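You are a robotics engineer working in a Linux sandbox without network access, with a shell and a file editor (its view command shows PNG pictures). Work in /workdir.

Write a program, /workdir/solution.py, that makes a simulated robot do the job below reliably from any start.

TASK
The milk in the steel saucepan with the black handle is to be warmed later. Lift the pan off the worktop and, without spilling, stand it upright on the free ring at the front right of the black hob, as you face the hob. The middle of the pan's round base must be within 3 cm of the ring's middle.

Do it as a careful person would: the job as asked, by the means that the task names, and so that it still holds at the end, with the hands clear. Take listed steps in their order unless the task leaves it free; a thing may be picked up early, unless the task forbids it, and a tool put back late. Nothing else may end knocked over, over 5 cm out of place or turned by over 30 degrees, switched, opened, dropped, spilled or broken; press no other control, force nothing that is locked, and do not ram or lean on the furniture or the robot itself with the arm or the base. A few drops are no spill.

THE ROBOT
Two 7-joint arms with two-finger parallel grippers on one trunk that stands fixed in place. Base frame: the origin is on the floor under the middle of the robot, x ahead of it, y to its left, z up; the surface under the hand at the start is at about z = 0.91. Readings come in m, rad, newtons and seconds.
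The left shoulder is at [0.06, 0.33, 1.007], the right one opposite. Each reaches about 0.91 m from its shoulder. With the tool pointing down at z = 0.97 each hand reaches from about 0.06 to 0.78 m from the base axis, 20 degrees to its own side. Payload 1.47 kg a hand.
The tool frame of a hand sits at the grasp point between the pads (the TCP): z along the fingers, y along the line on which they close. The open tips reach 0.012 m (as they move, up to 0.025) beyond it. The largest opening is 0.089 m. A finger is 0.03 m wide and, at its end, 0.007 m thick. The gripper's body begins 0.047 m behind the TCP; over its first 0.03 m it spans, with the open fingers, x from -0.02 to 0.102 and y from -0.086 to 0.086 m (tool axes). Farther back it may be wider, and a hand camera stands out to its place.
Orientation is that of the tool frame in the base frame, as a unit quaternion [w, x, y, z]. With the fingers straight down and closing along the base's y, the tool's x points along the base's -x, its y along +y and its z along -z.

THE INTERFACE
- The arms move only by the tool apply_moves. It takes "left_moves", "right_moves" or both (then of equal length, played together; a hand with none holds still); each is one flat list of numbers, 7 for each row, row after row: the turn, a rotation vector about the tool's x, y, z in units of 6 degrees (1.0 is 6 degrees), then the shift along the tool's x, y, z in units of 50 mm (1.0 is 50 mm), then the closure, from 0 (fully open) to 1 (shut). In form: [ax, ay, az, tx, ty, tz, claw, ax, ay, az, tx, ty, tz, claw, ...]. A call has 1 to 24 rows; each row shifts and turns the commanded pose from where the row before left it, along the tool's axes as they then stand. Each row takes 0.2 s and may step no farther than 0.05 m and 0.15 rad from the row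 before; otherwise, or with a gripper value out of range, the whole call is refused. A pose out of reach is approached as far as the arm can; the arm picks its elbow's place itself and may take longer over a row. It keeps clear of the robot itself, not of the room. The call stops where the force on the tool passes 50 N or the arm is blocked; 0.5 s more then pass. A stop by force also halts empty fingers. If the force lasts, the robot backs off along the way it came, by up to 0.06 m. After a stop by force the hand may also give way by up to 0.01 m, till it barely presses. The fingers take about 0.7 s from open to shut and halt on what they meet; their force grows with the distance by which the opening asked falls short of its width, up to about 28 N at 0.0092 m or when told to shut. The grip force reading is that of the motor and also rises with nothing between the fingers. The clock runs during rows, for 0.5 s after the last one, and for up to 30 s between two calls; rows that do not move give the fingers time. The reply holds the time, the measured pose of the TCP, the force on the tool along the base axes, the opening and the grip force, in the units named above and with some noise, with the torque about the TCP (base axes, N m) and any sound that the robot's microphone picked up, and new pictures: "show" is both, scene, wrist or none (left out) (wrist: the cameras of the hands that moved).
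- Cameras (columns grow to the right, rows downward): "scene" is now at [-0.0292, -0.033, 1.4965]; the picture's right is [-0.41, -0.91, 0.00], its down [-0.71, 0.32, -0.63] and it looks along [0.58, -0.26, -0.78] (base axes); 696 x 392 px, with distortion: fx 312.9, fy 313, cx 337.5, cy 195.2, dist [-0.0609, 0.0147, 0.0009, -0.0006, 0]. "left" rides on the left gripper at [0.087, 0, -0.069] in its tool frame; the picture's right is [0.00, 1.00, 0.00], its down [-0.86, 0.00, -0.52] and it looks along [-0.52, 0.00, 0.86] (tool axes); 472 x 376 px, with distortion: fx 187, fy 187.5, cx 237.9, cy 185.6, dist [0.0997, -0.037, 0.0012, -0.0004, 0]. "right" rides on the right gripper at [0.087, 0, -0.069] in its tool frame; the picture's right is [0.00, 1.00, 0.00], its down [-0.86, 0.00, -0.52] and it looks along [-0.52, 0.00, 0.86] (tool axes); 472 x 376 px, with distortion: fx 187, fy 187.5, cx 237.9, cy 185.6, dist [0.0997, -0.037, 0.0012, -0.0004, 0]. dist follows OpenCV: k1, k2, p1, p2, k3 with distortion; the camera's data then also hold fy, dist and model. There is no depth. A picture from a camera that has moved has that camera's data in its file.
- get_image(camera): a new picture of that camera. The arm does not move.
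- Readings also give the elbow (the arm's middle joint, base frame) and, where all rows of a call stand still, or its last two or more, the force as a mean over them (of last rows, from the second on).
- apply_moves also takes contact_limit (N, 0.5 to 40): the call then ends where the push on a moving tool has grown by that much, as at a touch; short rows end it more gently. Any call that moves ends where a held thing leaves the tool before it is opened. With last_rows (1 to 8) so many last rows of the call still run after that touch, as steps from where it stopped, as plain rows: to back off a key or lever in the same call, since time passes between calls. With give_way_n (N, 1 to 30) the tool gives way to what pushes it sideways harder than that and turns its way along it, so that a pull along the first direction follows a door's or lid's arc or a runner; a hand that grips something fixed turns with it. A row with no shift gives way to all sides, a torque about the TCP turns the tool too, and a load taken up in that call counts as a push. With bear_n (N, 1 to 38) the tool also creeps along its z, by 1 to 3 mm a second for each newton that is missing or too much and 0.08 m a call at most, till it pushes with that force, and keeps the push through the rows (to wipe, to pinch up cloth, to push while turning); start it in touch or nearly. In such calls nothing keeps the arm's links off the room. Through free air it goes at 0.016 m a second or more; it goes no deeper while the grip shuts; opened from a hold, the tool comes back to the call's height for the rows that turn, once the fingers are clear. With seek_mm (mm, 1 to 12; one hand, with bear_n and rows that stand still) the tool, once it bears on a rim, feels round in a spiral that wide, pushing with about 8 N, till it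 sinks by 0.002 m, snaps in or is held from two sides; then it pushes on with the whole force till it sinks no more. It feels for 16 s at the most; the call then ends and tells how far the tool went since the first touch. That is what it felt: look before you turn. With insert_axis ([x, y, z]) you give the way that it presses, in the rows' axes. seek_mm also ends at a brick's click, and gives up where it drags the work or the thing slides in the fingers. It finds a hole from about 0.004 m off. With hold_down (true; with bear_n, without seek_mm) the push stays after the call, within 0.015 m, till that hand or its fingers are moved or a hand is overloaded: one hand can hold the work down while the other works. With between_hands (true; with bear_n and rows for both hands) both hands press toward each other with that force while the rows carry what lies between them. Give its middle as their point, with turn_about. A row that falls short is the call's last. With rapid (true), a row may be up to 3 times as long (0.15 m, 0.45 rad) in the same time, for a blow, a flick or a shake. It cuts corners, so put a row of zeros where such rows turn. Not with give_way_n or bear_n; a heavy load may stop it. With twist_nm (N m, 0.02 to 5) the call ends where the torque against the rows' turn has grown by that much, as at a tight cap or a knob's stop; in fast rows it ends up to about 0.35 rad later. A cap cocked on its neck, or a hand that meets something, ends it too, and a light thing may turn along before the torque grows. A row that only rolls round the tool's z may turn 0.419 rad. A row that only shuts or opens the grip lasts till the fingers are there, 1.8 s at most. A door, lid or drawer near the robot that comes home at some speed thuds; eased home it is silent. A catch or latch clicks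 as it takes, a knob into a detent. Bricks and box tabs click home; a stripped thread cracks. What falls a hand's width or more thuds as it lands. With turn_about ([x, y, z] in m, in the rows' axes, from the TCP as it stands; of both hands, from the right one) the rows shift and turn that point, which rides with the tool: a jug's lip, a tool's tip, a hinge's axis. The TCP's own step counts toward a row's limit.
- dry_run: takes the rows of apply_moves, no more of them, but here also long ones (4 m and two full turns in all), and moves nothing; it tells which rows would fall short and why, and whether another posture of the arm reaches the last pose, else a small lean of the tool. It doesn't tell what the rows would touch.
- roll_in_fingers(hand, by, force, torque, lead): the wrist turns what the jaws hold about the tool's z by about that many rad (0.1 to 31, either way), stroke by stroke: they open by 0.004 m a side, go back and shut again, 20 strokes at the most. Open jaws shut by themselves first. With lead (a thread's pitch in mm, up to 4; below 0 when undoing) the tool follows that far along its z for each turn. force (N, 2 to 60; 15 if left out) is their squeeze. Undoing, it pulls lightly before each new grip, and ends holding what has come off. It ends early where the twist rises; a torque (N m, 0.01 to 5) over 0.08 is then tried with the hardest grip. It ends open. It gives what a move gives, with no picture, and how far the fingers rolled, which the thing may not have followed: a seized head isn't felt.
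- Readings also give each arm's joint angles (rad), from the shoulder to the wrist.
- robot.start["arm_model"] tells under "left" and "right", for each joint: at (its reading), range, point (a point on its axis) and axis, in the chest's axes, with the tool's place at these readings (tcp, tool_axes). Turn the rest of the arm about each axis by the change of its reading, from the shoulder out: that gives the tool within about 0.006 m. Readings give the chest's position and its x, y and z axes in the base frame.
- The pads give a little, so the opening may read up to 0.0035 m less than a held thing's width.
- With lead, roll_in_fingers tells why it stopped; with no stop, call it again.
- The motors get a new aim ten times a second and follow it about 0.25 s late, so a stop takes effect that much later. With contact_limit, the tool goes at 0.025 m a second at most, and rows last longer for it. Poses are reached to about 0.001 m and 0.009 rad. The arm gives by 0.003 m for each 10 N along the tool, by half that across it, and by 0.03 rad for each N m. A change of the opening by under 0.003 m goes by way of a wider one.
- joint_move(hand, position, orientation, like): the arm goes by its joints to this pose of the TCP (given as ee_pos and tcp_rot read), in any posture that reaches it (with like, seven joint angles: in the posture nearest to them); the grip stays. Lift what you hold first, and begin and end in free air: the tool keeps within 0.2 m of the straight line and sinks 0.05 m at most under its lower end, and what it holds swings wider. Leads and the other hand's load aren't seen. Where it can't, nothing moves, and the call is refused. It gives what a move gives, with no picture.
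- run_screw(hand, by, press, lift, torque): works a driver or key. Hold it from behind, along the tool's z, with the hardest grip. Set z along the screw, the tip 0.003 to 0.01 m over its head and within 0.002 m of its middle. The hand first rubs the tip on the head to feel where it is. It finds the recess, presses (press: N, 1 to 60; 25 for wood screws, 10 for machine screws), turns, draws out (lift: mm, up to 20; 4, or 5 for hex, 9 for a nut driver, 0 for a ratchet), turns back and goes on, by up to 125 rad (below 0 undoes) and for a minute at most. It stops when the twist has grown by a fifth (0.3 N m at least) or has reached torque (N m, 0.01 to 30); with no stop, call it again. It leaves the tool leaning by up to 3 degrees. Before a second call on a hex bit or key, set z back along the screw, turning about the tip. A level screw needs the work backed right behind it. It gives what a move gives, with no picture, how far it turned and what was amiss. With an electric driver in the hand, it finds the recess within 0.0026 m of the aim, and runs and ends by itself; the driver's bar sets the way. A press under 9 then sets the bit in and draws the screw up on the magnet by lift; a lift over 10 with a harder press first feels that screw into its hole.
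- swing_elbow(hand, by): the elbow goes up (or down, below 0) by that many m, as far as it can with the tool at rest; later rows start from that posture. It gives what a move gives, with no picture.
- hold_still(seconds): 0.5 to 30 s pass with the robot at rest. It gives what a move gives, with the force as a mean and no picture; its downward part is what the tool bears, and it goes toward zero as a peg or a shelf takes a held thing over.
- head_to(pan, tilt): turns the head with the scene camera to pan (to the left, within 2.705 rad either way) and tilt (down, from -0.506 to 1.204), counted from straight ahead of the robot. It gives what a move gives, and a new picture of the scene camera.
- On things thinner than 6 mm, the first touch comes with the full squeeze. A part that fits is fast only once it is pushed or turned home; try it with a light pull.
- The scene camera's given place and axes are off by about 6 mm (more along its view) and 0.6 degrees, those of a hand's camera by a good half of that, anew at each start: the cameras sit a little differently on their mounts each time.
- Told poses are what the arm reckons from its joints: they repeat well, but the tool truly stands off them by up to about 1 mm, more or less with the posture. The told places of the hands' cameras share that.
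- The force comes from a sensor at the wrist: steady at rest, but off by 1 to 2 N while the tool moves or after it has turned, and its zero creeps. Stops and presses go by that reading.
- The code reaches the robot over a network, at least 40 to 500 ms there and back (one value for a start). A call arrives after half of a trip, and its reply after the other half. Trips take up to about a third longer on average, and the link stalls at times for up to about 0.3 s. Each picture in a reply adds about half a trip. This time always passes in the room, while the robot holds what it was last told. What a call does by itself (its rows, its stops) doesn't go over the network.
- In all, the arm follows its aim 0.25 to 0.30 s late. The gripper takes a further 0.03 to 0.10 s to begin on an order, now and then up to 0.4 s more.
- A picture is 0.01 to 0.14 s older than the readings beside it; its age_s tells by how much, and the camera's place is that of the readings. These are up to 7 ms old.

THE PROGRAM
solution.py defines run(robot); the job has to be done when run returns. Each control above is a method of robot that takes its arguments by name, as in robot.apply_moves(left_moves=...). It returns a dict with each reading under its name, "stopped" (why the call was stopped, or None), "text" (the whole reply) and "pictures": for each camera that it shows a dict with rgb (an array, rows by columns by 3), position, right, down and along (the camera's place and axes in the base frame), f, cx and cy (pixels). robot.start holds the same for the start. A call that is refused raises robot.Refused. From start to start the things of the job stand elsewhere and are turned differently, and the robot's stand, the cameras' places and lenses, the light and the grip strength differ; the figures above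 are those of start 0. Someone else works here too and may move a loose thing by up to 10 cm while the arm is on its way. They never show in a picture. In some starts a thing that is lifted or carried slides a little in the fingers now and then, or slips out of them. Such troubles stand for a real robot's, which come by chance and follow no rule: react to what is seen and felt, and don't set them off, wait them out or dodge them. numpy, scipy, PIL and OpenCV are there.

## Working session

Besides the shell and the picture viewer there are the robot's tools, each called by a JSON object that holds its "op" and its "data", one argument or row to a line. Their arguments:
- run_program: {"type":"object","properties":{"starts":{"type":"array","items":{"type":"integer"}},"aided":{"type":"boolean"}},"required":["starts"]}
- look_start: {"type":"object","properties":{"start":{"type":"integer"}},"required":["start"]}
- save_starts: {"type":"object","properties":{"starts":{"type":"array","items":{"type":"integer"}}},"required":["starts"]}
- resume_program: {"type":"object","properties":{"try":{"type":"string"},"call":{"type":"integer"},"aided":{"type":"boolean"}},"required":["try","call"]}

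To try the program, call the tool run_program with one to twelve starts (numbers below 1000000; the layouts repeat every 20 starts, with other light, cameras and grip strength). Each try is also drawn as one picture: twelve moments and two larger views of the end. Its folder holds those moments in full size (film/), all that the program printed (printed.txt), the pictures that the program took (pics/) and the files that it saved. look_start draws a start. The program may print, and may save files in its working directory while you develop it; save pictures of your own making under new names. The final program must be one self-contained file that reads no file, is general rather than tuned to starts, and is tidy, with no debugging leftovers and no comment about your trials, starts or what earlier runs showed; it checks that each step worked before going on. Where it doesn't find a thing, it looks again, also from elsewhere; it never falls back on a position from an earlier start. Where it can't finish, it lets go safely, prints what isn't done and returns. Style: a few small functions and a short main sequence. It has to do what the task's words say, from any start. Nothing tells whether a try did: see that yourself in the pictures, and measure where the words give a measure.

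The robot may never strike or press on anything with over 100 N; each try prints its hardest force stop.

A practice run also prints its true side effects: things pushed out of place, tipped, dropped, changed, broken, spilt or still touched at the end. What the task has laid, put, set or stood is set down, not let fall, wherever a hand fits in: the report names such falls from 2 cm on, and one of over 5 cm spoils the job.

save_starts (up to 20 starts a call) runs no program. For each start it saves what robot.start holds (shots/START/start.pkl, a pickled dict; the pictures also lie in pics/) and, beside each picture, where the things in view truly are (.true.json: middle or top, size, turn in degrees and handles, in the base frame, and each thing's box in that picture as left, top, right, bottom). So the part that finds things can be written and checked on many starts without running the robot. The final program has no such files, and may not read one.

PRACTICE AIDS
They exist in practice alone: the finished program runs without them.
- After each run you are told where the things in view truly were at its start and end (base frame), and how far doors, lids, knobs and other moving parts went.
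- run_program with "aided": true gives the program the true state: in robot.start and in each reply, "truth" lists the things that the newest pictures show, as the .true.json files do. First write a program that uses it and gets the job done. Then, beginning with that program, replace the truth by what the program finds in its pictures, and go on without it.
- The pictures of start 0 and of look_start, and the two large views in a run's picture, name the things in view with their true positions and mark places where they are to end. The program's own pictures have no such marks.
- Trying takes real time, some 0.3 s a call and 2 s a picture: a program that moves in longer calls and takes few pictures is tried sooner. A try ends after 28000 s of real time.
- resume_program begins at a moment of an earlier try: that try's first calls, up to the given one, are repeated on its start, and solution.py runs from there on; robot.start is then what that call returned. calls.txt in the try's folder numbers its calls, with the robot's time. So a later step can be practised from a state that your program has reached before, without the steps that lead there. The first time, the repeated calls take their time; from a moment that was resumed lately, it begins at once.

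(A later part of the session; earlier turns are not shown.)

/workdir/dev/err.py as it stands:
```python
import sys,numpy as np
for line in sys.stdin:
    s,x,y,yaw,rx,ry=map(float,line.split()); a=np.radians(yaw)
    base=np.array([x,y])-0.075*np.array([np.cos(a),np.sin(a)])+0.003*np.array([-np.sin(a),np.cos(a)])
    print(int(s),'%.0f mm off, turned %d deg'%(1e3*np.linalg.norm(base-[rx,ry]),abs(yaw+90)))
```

{"op": "run_program", "data": {
  "starts": [3010,3131,3252,3373,3494,3615,3736,3857,3978,4099]
}}

```text
start 3010: the program ran to its end; ended at 95 s after 47 calls; force stops 0; side effects: none; picture: runs/026_start3010/film.png
truly, at the start (base frame, m): milk pan middle [0.548, -0.165, 0.959], turned -90.0 degrees; hob front right ring top [0.577, 0.129, 0.916], turned -90.0 degrees; hob four zone key middle [0.422, 0.146, 0.916], slid to -0.0 (shut 0.0, open 0.002); hob three zone key middle [0.422, 0.186, 0.916], slid to -0.0 (shut 0.0, open 0.002); hob two zone key middle [0.422, 0.226, 0.916], slid to -0.0 (shut 0.0, open 0.002); hob one zone key middle [0.422, 0.266, 0.916], slid to -0.0 (shut 0.0, open 0.002); hob plus key middle [0.422, 0.326, 0.916], slid to -0.0 (shut 0.0, open 0.002); hob minus key middle [0.422, 0.366, 0.916], slid to -0.0 (shut 0.0, open 0.002); teaspoon middle [0.42, -0.35, 0.917], turned -80.0 degrees; oven temperature dial middle [0.315, 0.107, 0.816], turned to 0.0 degrees (shut 0.0, open 260.0); hob power key middle [0.422, 0.406, 0.916], slid to -0.0 (shut 0.0, open 0.002); mug middle [0.56, -0.418, 0.957], turned -90.0 degrees; kettle switch middle [0.663, -0.388, 0.948], turned to 0.0 degrees (shut 0.0, open 14.0); kettle lid middle [0.76, -0.336, 1.125], turned to -0.0 degrees (shut 0.0, open 82.0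); oven mode dial middle [0.315, 0.447, 0.816], turned to 0.0 degrees (shut 0.0, open 270.0)
truly, at the end (base frame, m): milk pan middle [0.565, 0.056, 0.965], turned -100.0 degrees; hob front right ring top [0.577, 0.129, 0.916], turned -90.0 degrees; hob power key middle [0.422, 0.406, 0.916], slid to -0.0 (shut 0.0, open 0.002); hob minus key middle [0.422, 0.366, 0.916], slid to -0.0 (shut 0.0, open 0.002); hob plus key middle [0.422, 0.326, 0.916], slid to -0.0 (shut 0.0, open 0.002); teaspoon middle [0.42, -0.35, 0.917], turned -80.0 degrees; kettle lid middle [0.76, -0.336, 1.125], turned to -0.0 degrees (shut 0.0, open 82.0); mug middle [0.56, -0.418, 0.957], turned -90.0 degrees; hob one zone key middle [0.422, 0.266, 0.916], slid to -0.0 (shut 0.0, open 0.002); oven mode dial middle [0.315, 0.447, 0.816], turned to 0.0 degrees (shut 0.0, open 270.0); hob two zone key middle [0.422, 0.226, 0.916], slid to -0.0 (shut 0.0, open 0.002); kettle switch middle [0.663, -0.388, 0.948], turned to 0.0 degrees (shut 0.0, open 14.0); hob three zone key middle [0.422, 0.186, 0.916], slid to -0.0 (shut 0.0, open 0.002)
truly, parts that move: hob four zone key slides from 0 (shut) to 2 (open) mm: -0 at the start, -0 to -0 on the way, -0 at the end; hob three zone key slides from 0 (shut) to 2 (open) mm: -0 at the start, -0 to -0 on the way, -0 at the end; hob two zone key slides from 0 (shut) to 2 (open) mm: -0 at the start, -0 to -0 on the way, -0 at the end; hob one zone key slides from 0 (shut) to 2 (open) mm: -0 at the start, -0 to -0 on the way, -0 at the end; hob plus key slides from 0 (shut) to 2 (open) mm: -0 at the start, -0 to -0 on the way, -0 at the end; hob minus key slides from 0 (shut) to 2 (open) mm: -0 at the start, -0 to -0 on the way, -0 at the end;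 oven temperature dial turns from 0 (shut) to 260 (open) degrees: 0 at the start, 0 to 0 on the way, 0 at the end; hob power key slides from 0 (shut) to 2 (open) mm: -0 at the start, -0 to -0 on the way, -0 at the end
Done: the pan stands 4 mm from the middle of the ring.

start 3131: the program ran to its end; ended at 86 s after 48 calls; force stops 0; side effects: none; picture: runs/026_start3131/film.png
truly, at the start (base frame, m): milk pan middle [0.536, -0.197, 0.959], turned -90.0 degrees; hob front right ring top [0.577, 0.129, 0.916], turned -90.0 degrees; hob four zone key middle [0.422, 0.146, 0.916], slid to -0.0 (shut 0.0, open 0.002); hob three zone key middle [0.422, 0.186, 0.916], slid to -0.0 (shut 0.0, open 0.002); hob two zone key middle [0.422, 0.226, 0.916], slid to -0.0 (shut 0.0, open 0.002); hob one zone key middle [0.422, 0.266, 0.916], slid to -0.0 (shut 0.0, open 0.002); hob plus key middle [0.422, 0.326, 0.916], slid to -0.0 (shut 0.0, open 0.002); hob minus key middle [0.422, 0.366, 0.916], slid to -0.0 (shut 0.0, open 0.002); teaspoon middle [0.42, -0.35, 0.917], turned -80.0 degrees; hob power key middle [0.422, 0.406, 0.916], slid to -0.0 (shut 0.0, open 0.002); oven temperature dial middle [0.315, 0.107, 0.816], turned to 0.0 degrees (shut 0.0, open 260.0); mug middle [0.56, -0.418, 0.957], turned -90.0 degrees
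truly, at the end (base frame, m): milk pan middle [0.571, 0.052, 0.965], turned -91.0 degrees; hob front right ring top [0.577, 0.129, 0.916], turned -90.0 degrees; hob power key middle [0.422, 0.406, 0.916], slid to -0.0 (shut 0.0, open 0.002); hob minus key middle [0.422, 0.366, 0.916], slid to -0.0 (shut 0.0, open 0.002); hob plus key middle [0.422, 0.326, 0.916], slid to -0.0 (shut 0.0, open 0.002); teaspoon middle [0.42, -0.35, 0.917], turned -80.0 degrees; kettle lid middle [0.76, -0.336, 1.125], turned to -0.0 degrees (shut 0.0, open 82.0); mug middle [0.56, -0.418, 0.957], turned -90.0 degrees; hob one zone key middle [0.422, 0.266, 0.916], slid to -0.0 (shut 0.0, open 0.002); oven mode dial middle [0.315, 0.447, 0.816], turned to 0.0 degrees (shut 0.0, open 270.0); hob two zone key middle [0.422, 0.226, 0.916], slid to -0.0 (shut 0.0, open 0.002); kettle switch middle [0.663, -0.388, 0.948], turned to 0.0 degrees (shut 0.0, open 14.0); hob three zone key middle [0.422, 0.186, 0.916], slid to -0.0 (shut 0.0, open 0.002)
truly, parts that move: hob four zone key slides from 0 (shut) to 2 (open) mm: -0 at the start, -0 to -0 on the way, -0 at the end; hob three zone key slides from 0 (shut) to 2 (open) mm: -0 at the start, -0 to -0 on the way, -0 at the end; hob two zone key slides from 0 (shut) to 2 (open) mm: -0 at the start, -0 to -0 on the way, -0 at the end; hob one zone key slides from 0 (shut) to 2 (open) mm: -0 at the start, -0 to -0 on the way, -0 at the end; hob plus key slides from 0 (shut) to 2 (open) mm: -0 at the start, -0 to -0 on the way, -0 at the end; hob minus key slides from 0 (shut) to 2 (open) mm: -0 at the start, -0 to -0 on the way, -0 at the end; hob power key slides from 0 (shut) to 2 (open) mm: -0 at the start, -0 to -0 on the way, -0 at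 the end; oven temperature dial turns from 0 (shut) to 260 (open) degrees: 0 at the start, 0 to 0 on the way, 0 at the end
Done: the pan stands 4 mm from the middle of the ring.

start 3252: the program ran to its end; ended at 81 s after 47 calls; force stops 0; side effects: none; picture: runs/026_start3252/film.png
truly, at the start (base frame, m): milk pan middle [0.548, -0.233, 0.959], turned -90.0 degrees; hob front right ring top [0.577, 0.079, 0.916], turned -90.0 degrees; hob three zone key middle [0.422, 0.136, 0.916], slid to -0.0 (shut 0.0, open 0.002); hob four zone key middle [0.422, 0.096, 0.916], slid to -0.0 (shut 0.0, open 0.002); hob two zone key middle [0.422, 0.176, 0.916], slid to -0.0 (shut 0.0, open 0.002); hob one zone key middle [0.422, 0.216, 0.916], slid to -0.0 (shut 0.0, open 0.002); microwave door middle [0.536, -0.794, 0.991], turned to 0.0 degrees (shut 0.0, open 100.0); hob plus key middle [0.422, 0.276, 0.916], slid to -0.0 (shut 0.0, open 0.002); teaspoon middle [0.42, -0.4, 0.917], turned -80.0 degrees; hob minus key middle [0.422, 0.316, 0.916], slid to -0.0 (shut 0.0, open 0.002); mug middle [0.56, -0.468, 0.957], turned -90.0 degrees; hob power key middle [0.422, 0.356, 0.916], slid to -0.0 (shut 0.0, open 0.002); oven temperature dial middle [0.315, 0.057, 0.816], turned to 0.0 degrees (shut 0.0, open 260.0); kettle switch middle [0.663, -0.438, 0.948], turned to 0.0 degrees (shut 0.0, open 14.0)
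truly, at the end (base frame, m): milk pan middle [0.573, 0.003, 0.965], turned -91.0 degrees; hob front right ring top [0.577, 0.079, 0.916], turned -90.0 degrees; hob power key middle [0.422, 0.356, 0.916], slid to -0.0 (shut 0.0, open 0.002); hob minus key middle [0.422, 0.316, 0.916], slid to -0.0 (shut 0.0, open 0.002); kettle lid middle [0.76, -0.386, 1.125], turned to -0.0 degrees (shut 0.0, open 82.0); hob plus key middle [0.422, 0.276, 0.916], slid to -0.0 (shut 0.0, open 0.002); teaspoon middle [0.42, -0.4, 0.917], turned -80.0 degrees; mug middle [0.56, -0.468, 0.957], turned -90.0 degrees; oven mode dial middle [0.315, 0.397, 0.816], turned to 0.0 degrees (shut 0.0, open 270.0); hob one zone key middle [0.422, 0.216, 0.916], slid to -0.0 (shut 0.0, open 0.002); kettle switch middle [0.663, -0.438, 0.948], turned to 0.0 degrees (shut 0.0, open 14.0)
truly, parts that move: hob three zone key slides from 0 (shut) to 2 (open) mm: -0 at the start, -0 to -0 on the way, -0 at the end; hob four zone key slides from 0 (shut) to 2 (open) mm: -0 at the start, -0 to -0 on the way, -0 at the end; hob two zone key slides from 0 (shut) to 2 (open) mm: -0 at the start, -0 to -0 on the way, -0 at the end; hob one zone key slides from 0 (shut) to 2 (open) mm: -0 at the start, -0 to -0 on the way, -0 at the end; microwave door turns from 0 (shut) to 100 (open) degrees: 0 at the start, 0 to 0 on the way, 0 at the end; hob plus key slides from 0 (shut) to 2 (open) mm: -0 at the start, -0 to -0 on the way, -0 at the end; hob minus key slides from 0 (shut) to 2 (open) mm: -0 at the start, -0 to -0 on the way, -0 at the end; hob power key slides from 0 (shut) to 2 (open) mm: -0 at the start, -0 to -0 on the way, -0 at the end
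Done: the pan stands 2 mm from the middle of the ring.

start 3373: the program ran to its end; ended at 87 s after 47 calls; force stops 0; side effects: none; picture: runs/026_start3373/film.png
truly, at the start (base frame, m): milk pan middle [0.625, -0.177, 0.959], turned -90.0 degrees; hob front right ring top [0.626, 0.129, 0.916], turned -90.0 degrees; microwave door middle [0.586, -0.744, 0.991], turned to 0.0 degrees (shut 0.0, open 100.0); hob three zone key middle [0.472, 0.187, 0.916], slid to -0.0 (shut 0.0, open 0.002); hob four zone key middle [0.472, 0.147, 0.916], slid to -0.0 (shut 0.0, open 0.002); hob two zone key middle [0.472, 0.227, 0.916], slid to -0.0 (shut 0.0, open 0.002); hob one zone key middle [0.472, 0.267, 0.916], slid to -0.0 (shut 0.0, open 0.002); teaspoon middle [0.47, -0.35, 0.917], turned -80.0 degrees; hob plus key middle [0.472, 0.327, 0.916], slid to -0.0 (shut 0.0, open 0.002); hob minus key middle [0.472, 0.367, 0.916], slid to -0.0 (shut 0.0, open 0.002); mug middle [0.61, -0.418, 0.957], turned -90.0 degrees; hob power key middle [0.472, 0.407, 0.916], slid to -0.0 (shut 0.0, open 0.002); oven temperature dial middle [0.365, 0.107, 0.816], turned to 0.0 degrees (shut 0.0, open 260.0); microwave power dial middle [0.558, -0.973, 1.044], turned to 180.0 degrees (shut 0.0, open 180.0)
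truly, at the end (base frame, m): milk pan middle [0.622, 0.051, 0.965], turned -91.0 degrees; hob front right ring top [0.626, 0.129, 0.916], turned -90.0 degrees; hob power key middle [0.472, 0.407, 0.916], slid to -0.0 (shut 0.0, open 0.002); hob minus key middle [0.472, 0.367, 0.916], slid to -0.0 (shut 0.0, open 0.002); teaspoon middle [0.47, -0.35, 0.917], turned -80.0 degrees; hob plus key middle [0.472, 0.327, 0.916], slid to -0.0 (shut 0.0, open 0.002); mug middle [0.61, -0.418, 0.957], turned -90.0 degrees; oven mode dial middle [0.365, 0.447, 0.816], turned to 0.0 degrees (shut 0.0, open 270.0); hob one zone key middle [0.472, 0.267, 0.916], slid to -0.0 (shut 0.0, open 0.002); kettle lid middle [0.811, -0.335, 1.125], turned to -0.0 degrees (shut 0.0, open 82.0); hob two zone key middle [0.472, 0.227, 0.916], slid to -0.0 (shut 0.0, open 0.002)
truly, parts that move: microwave door turns from 0 (shut) to 100 (open) degrees: 0 at the start, 0 to 0 on the way, 0 at the end; hob three zone key slides from 0 (shut) to 2 (open) mm: -0 at the start, -0 to -0 on the way, -0 at the end; hob four zone key slides from 0 (shut) to 2 (open) mm: -0 at the start, -0 to -0 on the way, -0 at the end; hob two zone key slides from 0 (shut) to 2 (open) mm: -0 at the start, -0 to -0 on the way, -0 at the end; hob one zone key slides from 0 (shut) to 2 (open) mm: -0 at the start, -0 to -0 on the way, -0 at the end; hob plus key slides from 0 (shut) to 2 (open) mm: -0 at the start, -0 to -0 on the way, -0 at the end; hob minus key slides from 0 (shut) to 2 (open) mm: -0 at the start, -0 to -0 on the way, -0 at the end; hob power key slides from 0 (shut) to 2 (open) mm: -0 at the start, -0 to -0 on the way, -0 at the end
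Done: the pan stands 2 mm from the middle of the ring.

start 3494: the program ran to its end; ended at 145 s after 85 calls; force stops 0; side effects: none; picture: runs/026_start3494/film.png
truly, at the start (base frame, m): milk pan middle [0.582, -0.2, 0.959], turned -90.0 degrees; hob front right ring top [0.627, 0.129, 0.916], turned -90.0 degrees; hob three zone key middle [0.472, 0.186, 0.916], slid to -0.0 (shut 0.0, open 0.002); hob four zone key middle [0.472, 0.146, 0.916], slid to -0.0 (shut 0.0, open 0.002); hob two zone key middle [0.472, 0.226, 0.916], slid to -0.0 (shut 0.0, open 0.002); hob one zone key middle [0.472, 0.266, 0.916], slid to -0.0 (shut 0.0, open 0.002); teaspoon middle [0.47, -0.35, 0.917], turned -80.0 degrees; hob plus key middle [0.472, 0.326, 0.916], slid to -0.0 (shut 0.0, open 0.002); hob minus key middle [0.472, 0.366, 0.916], slid to -0.0 (shut 0.0, open 0.002); hob power key middle [0.472, 0.406, 0.916], slid to -0.0 (shut 0.0, open 0.002); oven temperature dial middle [0.365, 0.107, 0.816], turned to 0.0 degrees (shut 0.0, open 260.0); mug middle [0.61, -0.418, 0.957], turned -90.0 degrees
truly, at the end (base frame, m): milk pan middle [0.597, 0.056, 0.965], turned -106.0 degrees; hob front right ring top [0.627, 0.129, 0.916], turned -90.0 degrees; hob power key middle [0.472, 0.406, 0.916], slid to -0.0 (shut 0.0, open 0.002); hob minus key middle [0.472, 0.366, 0.916], slid to -0.0 (shut 0.0, open 0.002); teaspoon middle [0.47, -0.35, 0.917], turned -80.0 degrees; hob plus key middle [0.472, 0.326, 0.916], slid to -0.0 (shut 0.0, open 0.002); mug middle [0.61, -0.418, 0.957], turned -90.0 degrees; oven mode dial middle [0.365, 0.447, 0.816], turned to 0.0 degrees (shut 0.0, open 270.0); hob one zone key middle [0.472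, 0.266, 0.916], slid to -0.0 (shut 0.0, open 0.002); kettle lid middle [0.81, -0.336, 1.125], turned to -0.0 degrees (shut 0.0, open 82.0); hob two zone key middle [0.472, 0.226, 0.916], slid to -0.0 (shut 0.0, open 0.002)
truly, parts that move: hob three zone key slides from 0 (shut) to 2 (open) mm: -0 at the start, -0 to -0 on the way, -0 at the end; hob four zone key slides from 0 (shut) to 2 (open) mm: -0 at the start, -0 to -0 on the way, -0 at the end; hob two zone key slides from 0 (shut) to 2 (open) mm: -0 at the start, -0 to -0 on the way, -0 at the end; hob one zone key slides from 0 (shut) to 2 (open) mm: -0 at the start, -0 to -0 on the way, -0 at the end; hob plus key slides from 0 (shut) to 2 (open) mm: -0 at the start, -0 to -0 on the way, -0 at the end; hob minus key slides from 0 (shut) to 2 (open) mm: -0 at the start, -0 to -0 on the way, -0 at the end; hob power key slides from 0 (shut) to 2 (open) mm: -0 at the start, -0 to -0 on the way, -0 at the end; oven temperature dial turns from 0 (shut) to 260 (open) degrees: 0 at the start, 0 to 0 on the way, 0 at the end
Starting over: the pan has slipped in the fingers.
Done: the pan stands 9 mm from the middle of the ring.

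start 3615: the program ran to its end; ended at 93 s after 48 calls; force stops 0; side effects: none; picture: runs/026_start3615/film.png
truly, at the start (base frame, m): milk pan middle [0.523, -0.188, 0.959], turned -90.0 degrees; hob front right ring top [0.527, 0.129, 0.916], turned -90.0 degrees; hob four zone key middle [0.372, 0.147, 0.916], slid to -0.0 (shut 0.0, open 0.002); hob three zone key middle [0.372, 0.187, 0.916], slid to -0.0 (shut 0.0, open 0.002); hob two zone key middle [0.372, 0.227, 0.916], slid to -0.0 (shut 0.0, open 0.002); hob one zone key middle [0.372, 0.267, 0.916], slid to -0.0 (shut 0.0, open 0.002); hob plus key middle [0.372, 0.327, 0.916], slid to -0.0 (shut 0.0, open 0.002); hob minus key middle [0.372, 0.367, 0.916], slid to -0.0 (shut 0.0, open 0.002); teaspoon middle [0.37, -0.35, 0.917], turned -80.0 degrees; hob power key middle [0.372, 0.407, 0.916], slid to -0.0 (shut 0.0, open 0.002); oven temperature dial middle [0.265, 0.107, 0.816], turned to 0.0 degrees (shut 0.0, open 260.0); mug middle [0.51, -0.418, 0.957], turned -90.0 degrees; kettle lid middle [0.71, -0.336, 1.125], turned to -0.0 degrees (shut 0.0, open 82.0); kettle switch middle [0.613, -0.388, 0.948], turned to 0.0 degrees (shut 0.0, open 14.0); lid middle [0.77, -0.14, 1.063], turned -90.0 degrees
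truly, at the end (base frame, m): milk pan middle [0.52, 0.052, 0.965], turned -91.0 degrees; hob front right ring top [0.527, 0.129, 0.916], turned -90.0 degrees; hob power key middle [0.372, 0.407, 0.916], slid to -0.0 (shut 0.0, open 0.002); kettle lid middle [0.71, -0.336, 1.125], turned to -0.0 degrees (shut 0.0, open 82.0); hob minus key middle [0.372, 0.367, 0.916], slid to -0.0 (shut 0.0, open 0.002); hob plus key middle [0.372, 0.327, 0.916], slid to -0.0 (shut 0.0, open 0.002); mug middle [0.51, -0.418, 0.957], turned -90.0 degrees; teaspoon middle [0.37, -0.35, 0.917], turned -80.0 degrees; hob one zone key middle [0.372, 0.267, 0.916], slid to -0.0 (shut 0.0, open 0.002); kettle switch middle [0.613, -0.388, 0.948], turned to 0.0 degrees (shut 0.0, open 14.0); oven mode dial middle [0.265, 0.447, 0.816], turned to 0.0 degrees (shut 0.0, open 270.0); hob two zone key middle [0.372, 0.227, 0.916], slid to -0.0 (shut 0.0, open 0.002); kettle middle [0.71, -0.364, 1.024], turned -90.0 degrees; lid middle [0.77, -0.14, 1.063], turned -90.0 degrees; hob three zone key middle [0.372, 0.187, 0.916], slid to -0.0 (shut 0.0, open 0.002)
truly, parts that move: hob four zone key slides from 0 (shut) to 2 (open) mm: -0 at the start, -0 to -0 on the way, -0 at the end; hob three zone key slides from 0 (shut) to 2 (open) mm: -0 at the start, -0 to -0 on the way, -0 at the end; hob two zone key slides from 0 (shut) to 2 (open) mm: -0 at the start, -0 to -0 on the way, -0 at the end; hob one zone key slides from 0 (shut) to 2 (open) mm: -0 at the start, -0 to -0 on the way, -0 at the end; hob plus key slides from 0 (shut) to 2 (open) mm: -0 at the start, -0 to -0 on the way, -0 at the end; hob minus key slides from 0 (shut) to 2 (open) mm: -0 at the start, -0 to -0 on the way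, -0 at the end; hob power key slides from 0 (shut) to 2 (open) mm: -0 at the start, -0 to -0 on the way, -0 at the end; oven temperature dial turns from 0 (shut) to 260 (open) degrees: 0 at the start, 0 to 0 on the way, 0 at the end
Done: the pan stands 4 mm from the middle of the ring.

start 3736: the program ran to its end; ended at 78 s after 48 calls; force stops 0; side effects: none; picture: runs/026_start3736/film.png
truly, at the start (base frame, m): milk pan middle [0.488, -0.195, 0.959], turned -90.0 degrees; hob front right ring top [0.527, 0.129, 0.916], turned -90.0 degrees; hob four zone key middle [0.372, 0.147, 0.916], slid to -0.0 (shut 0.0, open 0.002); hob three zone key middle [0.372, 0.187, 0.916], slid to -0.0 (shut 0.0, open 0.002); hob two zone key middle [0.372, 0.227, 0.916], slid to -0.0 (shut 0.0, open 0.002); hob one zone key middle [0.372, 0.267, 0.916], slid to -0.0 (shut 0.0, open 0.002); hob plus key middle [0.372, 0.327, 0.916], slid to -0.0 (shut 0.0, open 0.002); teaspoon middle [0.37, -0.35, 0.917], turned -80.0 degrees; hob minus key middle [0.372, 0.367, 0.916], slid to -0.0 (shut 0.0, open 0.002); oven temperature dial middle [0.265, 0.107, 0.816], turned to 0.0 degrees (shut 0.0, open 260.0); mug middle [0.51, -0.418, 0.957], turned -90.0 degrees; hob power key middle [0.372, 0.407, 0.916], slid to -0.0 (shut 0.0, open 0.002); kettle lid middle [0.71, -0.336, 1.125], turned to -0.0 degrees (shut 0.0, open 82.0); kettle switch middle [0.613, -0.388, 0.948], turned to 0.0 degrees (shut 0.0, open 14.0); lid middle [0.77, -0.14, 1.063], turned -90.0 degrees; kettle middle [0.71, -0.364, 1.024], turned -90.0 degrees
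truly, at the end (base frame, m): milk pan middle [0.52, 0.052, 0.965], turned -91.0 degrees; hob front right ring top [0.527, 0.129, 0.916], turned -90.0 degrees; hob power key middle [0.372, 0.407, 0.916], slid to -0.0 (shut 0.0, open 0.002); kettle lid middle [0.71, -0.336, 1.125], turned to -0.0 degrees (shut 0.0, open 82.0); hob minus key middle [0.372, 0.367, 0.916], slid to -0.0 (shut 0.0, open 0.002); hob plus key middle [0.372, 0.327, 0.916], slid to -0.0 (shut 0.0, open 0.002); mug middle [0.51, -0.418, 0.957], turned -90.0 degrees; teaspoon middle [0.37, -0.35, 0.917], turned -80.0 degrees; hob one zone key middle [0.372, 0.267, 0.916], slid to -0.0 (shut 0.0, open 0.002); kettle switch middle [0.613, -0.388, 0.948], turned to 0.0 degrees (shut 0.0, open 14.0); oven mode dial middle [0.265, 0.447, 0.816], turned to 0.0 degrees (shut 0.0, open 270.0); hob two zone key middle [0.372, 0.227, 0.916], slid to -0.0 (shut 0.0, open 0.002); kettle middle [0.71, -0.364, 1.024], turned -90.0 degrees; lid middle [0.77, -0.14, 1.063], turned -90.0 degrees; hob three zone key middle [0.372, 0.187, 0.916], slid to -0.0 (shut 0.0, open 0.002)
truly, parts that move: hob four zone key slides from 0 (shut) to 2 (open) mm: -0 at the start, -0 to -0 on the way, -0 at the end; hob three zone key slides from 0 (shut) to 2 (open) mm: -0 at the start, -0 to -0 on the way, -0 at the end; hob two zone key slides from 0 (shut) to 2 (open) mm: -0 at the start, -0 to -0 on the way, -0 at the end; hob one zone key slides from 0 (shut) to 2 (open) mm: -0 at the start, -0 to -0 on the way, -0 at the end; hob plus key slides from 0 (shut) to 2 (open) mm: -0 at the start, -0 to -0 on the way, -0 at the end; hob minus key slides from 0 (shut) to 2 (open) mm: -0 at the start, -0 to -0 on the way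, -0 at the end; oven temperature dial turns from 0 (shut) to 260 (open) degrees: 0 at the start, 0 to 0 on the way, 0 at the end; hob power key slides from 0 (shut) to 2 (open) mm: -0 at the start, -0 to -0 on the way, -0 at the end
Done: the pan stands 2 mm from the middle of the ring.

start 3857: the program ran to its end; ended at 85 s after 48 calls; force stops 0; side effects: none; picture: runs/026_start3857/film.png
truly, at the start (base frame, m): milk pan middle [0.591, -0.165, 0.959], turned -90.0 degrees; hob front right ring top [0.627, 0.129, 0.916], turned -90.0 degrees; hob four zone key middle [0.472, 0.146, 0.916], slid to -0.0 (shut 0.0, open 0.002); hob three zone key middle [0.472, 0.186, 0.916], slid to -0.0 (shut 0.0, open 0.002); microwave door middle [0.586, -0.744, 0.991], turned to 0.0 degrees (shut 0.0, open 100.0); hob two zone key middle [0.472, 0.226, 0.916], slid to -0.0 (shut 0.0, open 0.002); hob one zone key middle [0.472, 0.266, 0.916], slid to -0.0 (shut 0.0, open 0.002); teaspoon middle [0.47, -0.35, 0.917], turned -80.0 degrees; hob plus key middle [0.472, 0.326, 0.916], slid to -0.0 (shut 0.0, open 0.002); mug middle [0.61, -0.418, 0.957], turned -90.0 degrees; oven temperature dial middle [0.365, 0.107, 0.816], turned to 0.0 degrees (shut 0.0, open 260.0); hob minus key middle [0.472, 0.366, 0.916], slid to -0.0 (shut 0.0, open 0.002); hob power key middle [0.472, 0.406, 0.916], slid to -0.0 (shut 0.0, open 0.002); microwave power dial middle [0.558, -0.974, 1.044], turned to 180.0 degrees (shut 0.0, open 180.0)
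truly, at the end (base frame, m): milk pan middle [0.623, 0.046, 0.965], turned -91.0 degrees; hob front right ring top [0.627, 0.129, 0.916], turned -90.0 degrees; hob power key middle [0.472, 0.406, 0.916], slid to -0.0 (shut 0.0, open 0.002); hob minus key middle [0.472, 0.366, 0.916], slid to -0.0 (shut 0.0, open 0.002); teaspoon middle [0.47, -0.35, 0.917], turned -80.0 degrees; hob plus key middle [0.472, 0.326, 0.916], slid to -0.0 (shut 0.0, open 0.002); mug middle [0.61, -0.418, 0.957], turned -90.0 degrees; oven mode dial middle [0.365, 0.447, 0.816], turned to 0.0 degrees (shut 0.0, open 270.0); hob one zone key middle [0.472, 0.266, 0.916], slid to -0.0 (shut 0.0, open 0.002); kettle lid middle [0.81, -0.336, 1.125], turned to -0.0 degrees (shut 0.0, open 82.0); hob two zone key middle [0.472, 0.226, 0.916], slid to -0.0 (shut 0.0, open 0.002)
truly, parts that move: hob four zone key slides from 0 (shut) to 2 (open) mm: -0 at the start, -0 to -0 on the way, -0 at the end; hob three zone key slides from 0 (shut) to 2 (open) mm: -0 at the start, -0 to -0 on the way, -0 at the end; microwave door turns from 0 (shut) to 100 (open) degrees: 0 at the start, 0 to 0 on the way, 0 at the end; hob two zone key slides from 0 (shut) to 2 (open) mm: -0 at the start, -0 to -0 on the way, -0 at the end; hob one zone key slides from 0 (shut) to 2 (open) mm: -0 at the start, -0 to -0 on the way, -0 at the end; hob plus key slides from 0 (shut) to 2 (open) mm: -0 at the start, -0 to -0 on the way, -0 at the end; oven temperature dial turns from 0 (shut) to 260 (open) degrees: 0 at the start, 0 to 0 on the way, 0 at the end; hob minus key slides from 0 (shut) to 2 (open) mm: -0 at the start, -0 to -0 on the way, -0 at the end
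Done: the pan stands 6 mm from the middle of the ring.

start 3978: the program ran to its end; ended at 77 s after 48 calls; force stops 0; side effects: none; picture: runs/026_start3978/film.png
truly, at the start (base frame, m): milk pan middle [0.633, -0.227, 0.959], turned -90.0 degrees; hob front right ring top [0.627, 0.079, 0.916], turned -90.0 degrees; hob four zone key middle [0.472, 0.096, 0.916], slid to -0.0 (shut 0.0, open 0.002); hob three zone key middle [0.472, 0.136, 0.916], slid to -0.0 (shut 0.0, open 0.002); hob two zone key middle [0.472, 0.176, 0.916], slid to -0.0 (shut 0.0, open 0.002); hob one zone key middle [0.472, 0.216, 0.916], slid to -0.0 (shut 0.0, open 0.002); hob plus key middle [0.472, 0.276, 0.916], slid to -0.0 (shut 0.0, open 0.002); hob minus key middle [0.472, 0.316, 0.916], slid to -0.0 (shut 0.0, open 0.002); teaspoon middle [0.47, -0.4, 0.917], turned -80.0 degrees; oven temperature dial middle [0.365, 0.057, 0.816], turned to 0.0 degrees (shut 0.0, open 260.0); hob power key middle [0.472, 0.356, 0.916], slid to -0.0 (shut 0.0, open 0.002); mug middle [0.61, -0.468, 0.957], turned -90.0 degrees
truly, at the end (base frame, m): milk pan middle [0.619, 0.003, 0.965], turned -91.0 degrees; hob front right ring top [0.627, 0.079, 0.916], turned -90.0 degrees; hob power key middle [0.472, 0.356, 0.916], slid to -0.0 (shut 0.0, open 0.002); hob minus key middle [0.472, 0.316, 0.916], slid to -0.0 (shut 0.0, open 0.002); teaspoon middle [0.47, -0.4, 0.917], turned -80.0 degrees; hob plus key middle [0.472, 0.276, 0.916], slid to -0.0 (shut 0.0, open 0.002); oven mode dial middle [0.365, 0.397, 0.816], turned to 0.0 degrees (shut 0.0, open 270.0); mug middle [0.61, -0.468, 0.957], turned -90.0 degrees; kettle lid middle [0.81, -0.386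, 1.125], turned to -0.0 degrees (shut 0.0, open 82.0); hob one zone key middle [0.472, 0.216, 0.916], slid to -0.0 (shut 0.0, open 0.002)
truly, parts that move: hob four zone key slides from 0 (shut) to 2 (open) mm: -0 at the start, -0 to -0 on the way, -0 at the end; hob three zone key slides from 0 (shut) to 2 (open) mm: -0 at the start, -0 to -0 on the way, -0 at the end; hob two zone key slides from 0 (shut) to 2 (open) mm: -0 at the start, -0 to -0 on the way, -0 at the end; hob one zone key slides from 0 (shut) to 2 (open) mm: -0 at the start, -0 to -0 on the way, -0 at the end; hob plus key slides from 0 (shut) to 2 (open) mm: -0 at the start, -0 to -0 on the way, -0 at the end; hob minus key slides from 0 (shut) to 2 (open) mm: -0 at the start, -0 to -0 on the way, -0 at the end; oven temperature dial turns from 0 (shut) to 260 (open) degrees: 0 at the start, 0 to 0 on the way, 0 at the end; hob power key slides from 0 (shut) to 2 (open) mm: -0 at the start, -0 to -0 on the way, -0 at the end
Done: the pan stands 5 mm from the middle of the ring.

start 4099: the program ran to its end; ended at 78 s after 49 calls; force stops 0; side effects: none; picture: runs/026_start4099/film.png
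truly, at the start (base frame, m): milk pan middle [0.596, -0.196, 0.959], turned -90.0 degrees; hob front right ring top [0.627, 0.129, 0.916], turned -90.0 degrees; hob four zone key middle [0.472, 0.146, 0.916], slid to -0.0 (shut 0.0, open 0.002); hob three zone key middle [0.472, 0.186, 0.916], slid to -0.0 (shut 0.0, open 0.002); hob two zone key middle [0.472, 0.226, 0.916], slid to -0.0 (shut 0.0, open 0.002); hob one zone key middle [0.472, 0.266, 0.916], slid to -0.0 (shut 0.0, open 0.002); hob plus key middle [0.472, 0.326, 0.916], slid to -0.0 (shut 0.0, open 0.002); teaspoon middle [0.47, -0.35, 0.917], turned -80.0 degrees; oven temperature dial middle [0.365, 0.107, 0.816], turned to 0.0 degrees (shut 0.0, open 260.0); hob minus key middle [0.472, 0.366, 0.916], slid to -0.0 (shut 0.0, open 0.002); hob power key middle [0.472, 0.406, 0.916], slid to -0.0 (shut 0.0, open 0.002); mug middle [0.61, -0.418, 0.957], turned -90.0 degrees
truly, at the end (base frame, m): milk pan middle [0.619, 0.054, 0.965], turned -91.0 degrees; hob front right ring top [0.627, 0.129, 0.916], turned -90.0 degrees; hob power key middle [0.472, 0.406, 0.916], slid to -0.0 (shut 0.0, open 0.002); hob minus key middle [0.472, 0.366, 0.916], slid to -0.0 (shut 0.0, open 0.002); teaspoon middle [0.47, -0.35, 0.917], turned -80.0 degrees; hob plus key middle [0.472, 0.326, 0.916], slid to -0.0 (shut 0.0, open 0.002); mug middle [0.61, -0.418, 0.957], turned -90.0 degrees; oven mode dial middle [0.365, 0.447, 0.816], turned to 0.0 degrees (shut 0.0, open 270.0); hob one zone key middle [0.472, 0.266, 0.916], slid to -0.0 (shut 0.0, open 0.002); kettle lid middle [0.81, -0.336, 1.125], turned to -0.0 degrees (shut 0.0, open 82.0); hob two zone key middle [0.472, 0.226, 0.916], slid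 to -0.0 (shut 0.0, open 0.002)
truly, parts that move: hob four zone key slides from 0 (shut) to 2 (open) mm: -0 at the start, -0 to -0 on the way, -0 at the end; hob three zone key slides from 0 (shut) to 2 (open) mm: -0 at the start, -0 to -0 on the way, -0 at the end; hob two zone key slides from 0 (shut) to 2 (open) mm: -0 at the start, -0 to -0 on the way, -0 at the end; hob one zone key slides from 0 (shut) to 2 (open) mm: -0 at the start, -0 to -0 on the way, -0 at the end; hob plus key slides from 0 (shut) to 2 (open) mm: -0 at the start, -0 to -0 on the way, -0 at the end; oven temperature dial turns from 0 (shut) to 260 (open) degrees: 0 at the start, 0 to 0 on the way, 0 at the end; hob minus key slides from 0 (shut) to 2 (open) mm: -0 at the start, -0 to -0 on the way, -0 at the end; hob power key slides from 0 (shut) to 2 (open) mm: -0 at the start, -0 to -0 on the way, -0 at the end
Done: the pan stands 4 mm from the middle of the ring.
```

```bash
cd /workdir && cmp solution.py runs/026_start4099/solution.py && echo same file; python3 dev/err.py <<'EOF'
3010 0.565 0.056 -100 0.577 0.129
3131 0.571 0.052 -91 0.577 0.129
3252 0.573 0.003 -91 0.577 0.079
3373 0.622 0.051 -91 0.626 0.129
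3494 0.597 0.056 -106 0.627 0.129
3615 0.520 0.052 -91 0.527 0.129
3736 0.520 0.052 -91 0.527 0.129
3857 0.623 0.046 -91 0.627 0.129
3978 0.619 0.003 -91 0.627 0.079
4099 0.619 0.054 -91 0.627 0.129
EOF
```

```text
same file
3010 4 mm off, turned 10 deg
3131 3 mm off, turned 1 deg
3252 1 mm off, turned 1 deg
3373 3 mm off, turned 1 deg
3494 7 mm off, turned 16 deg
3615 3 mm off, turned 1 deg
3736 3 mm off, turned 1 deg
3857 8 mm off, turned 1 deg
3978 4 mm off, turned 1 deg
4099 4 mm off, turned 1 deg
```

View /workdir/runs/026_start3494/film.png

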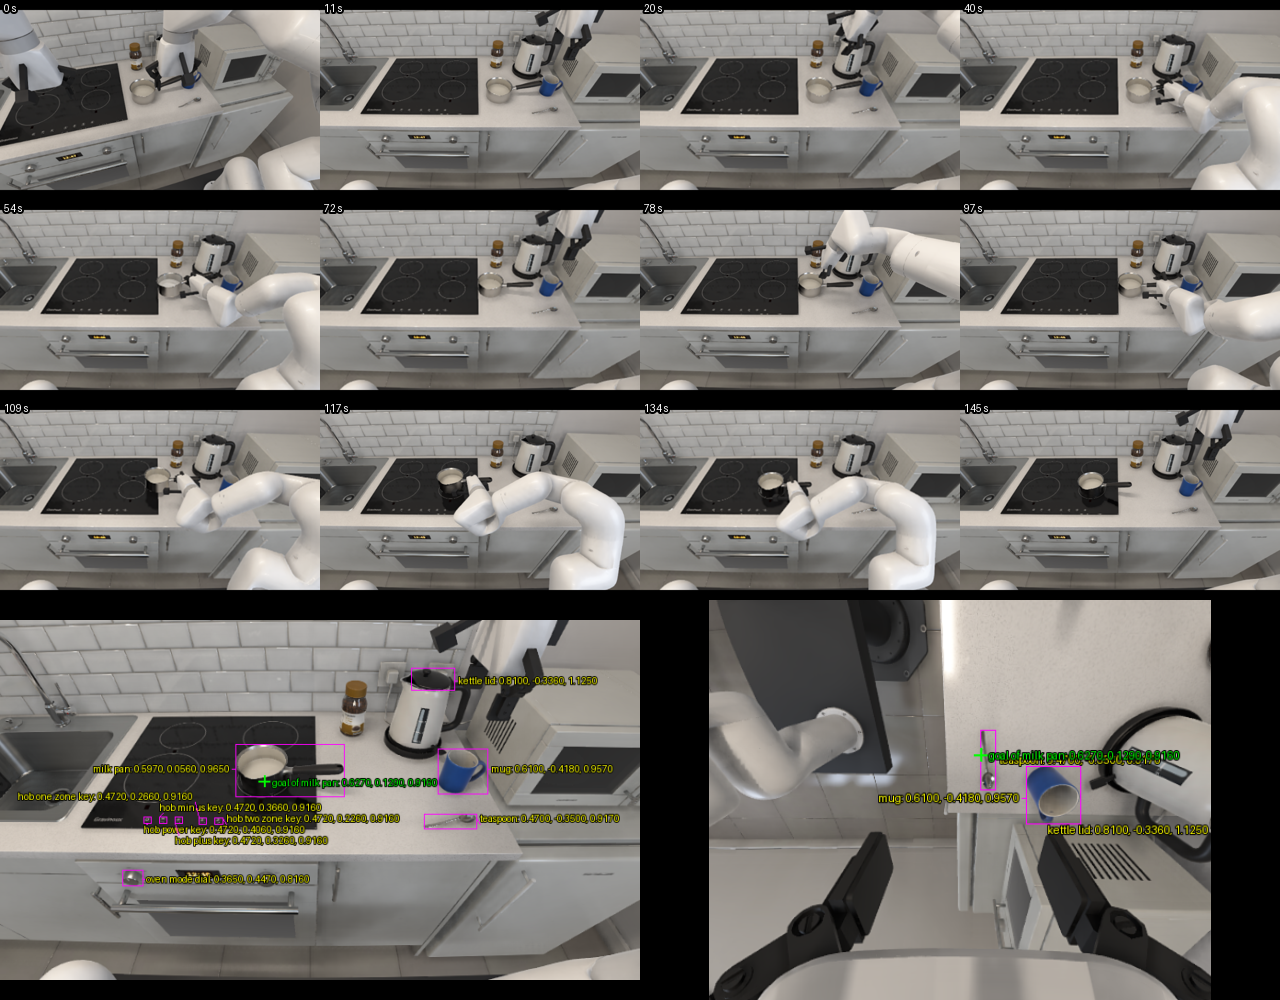

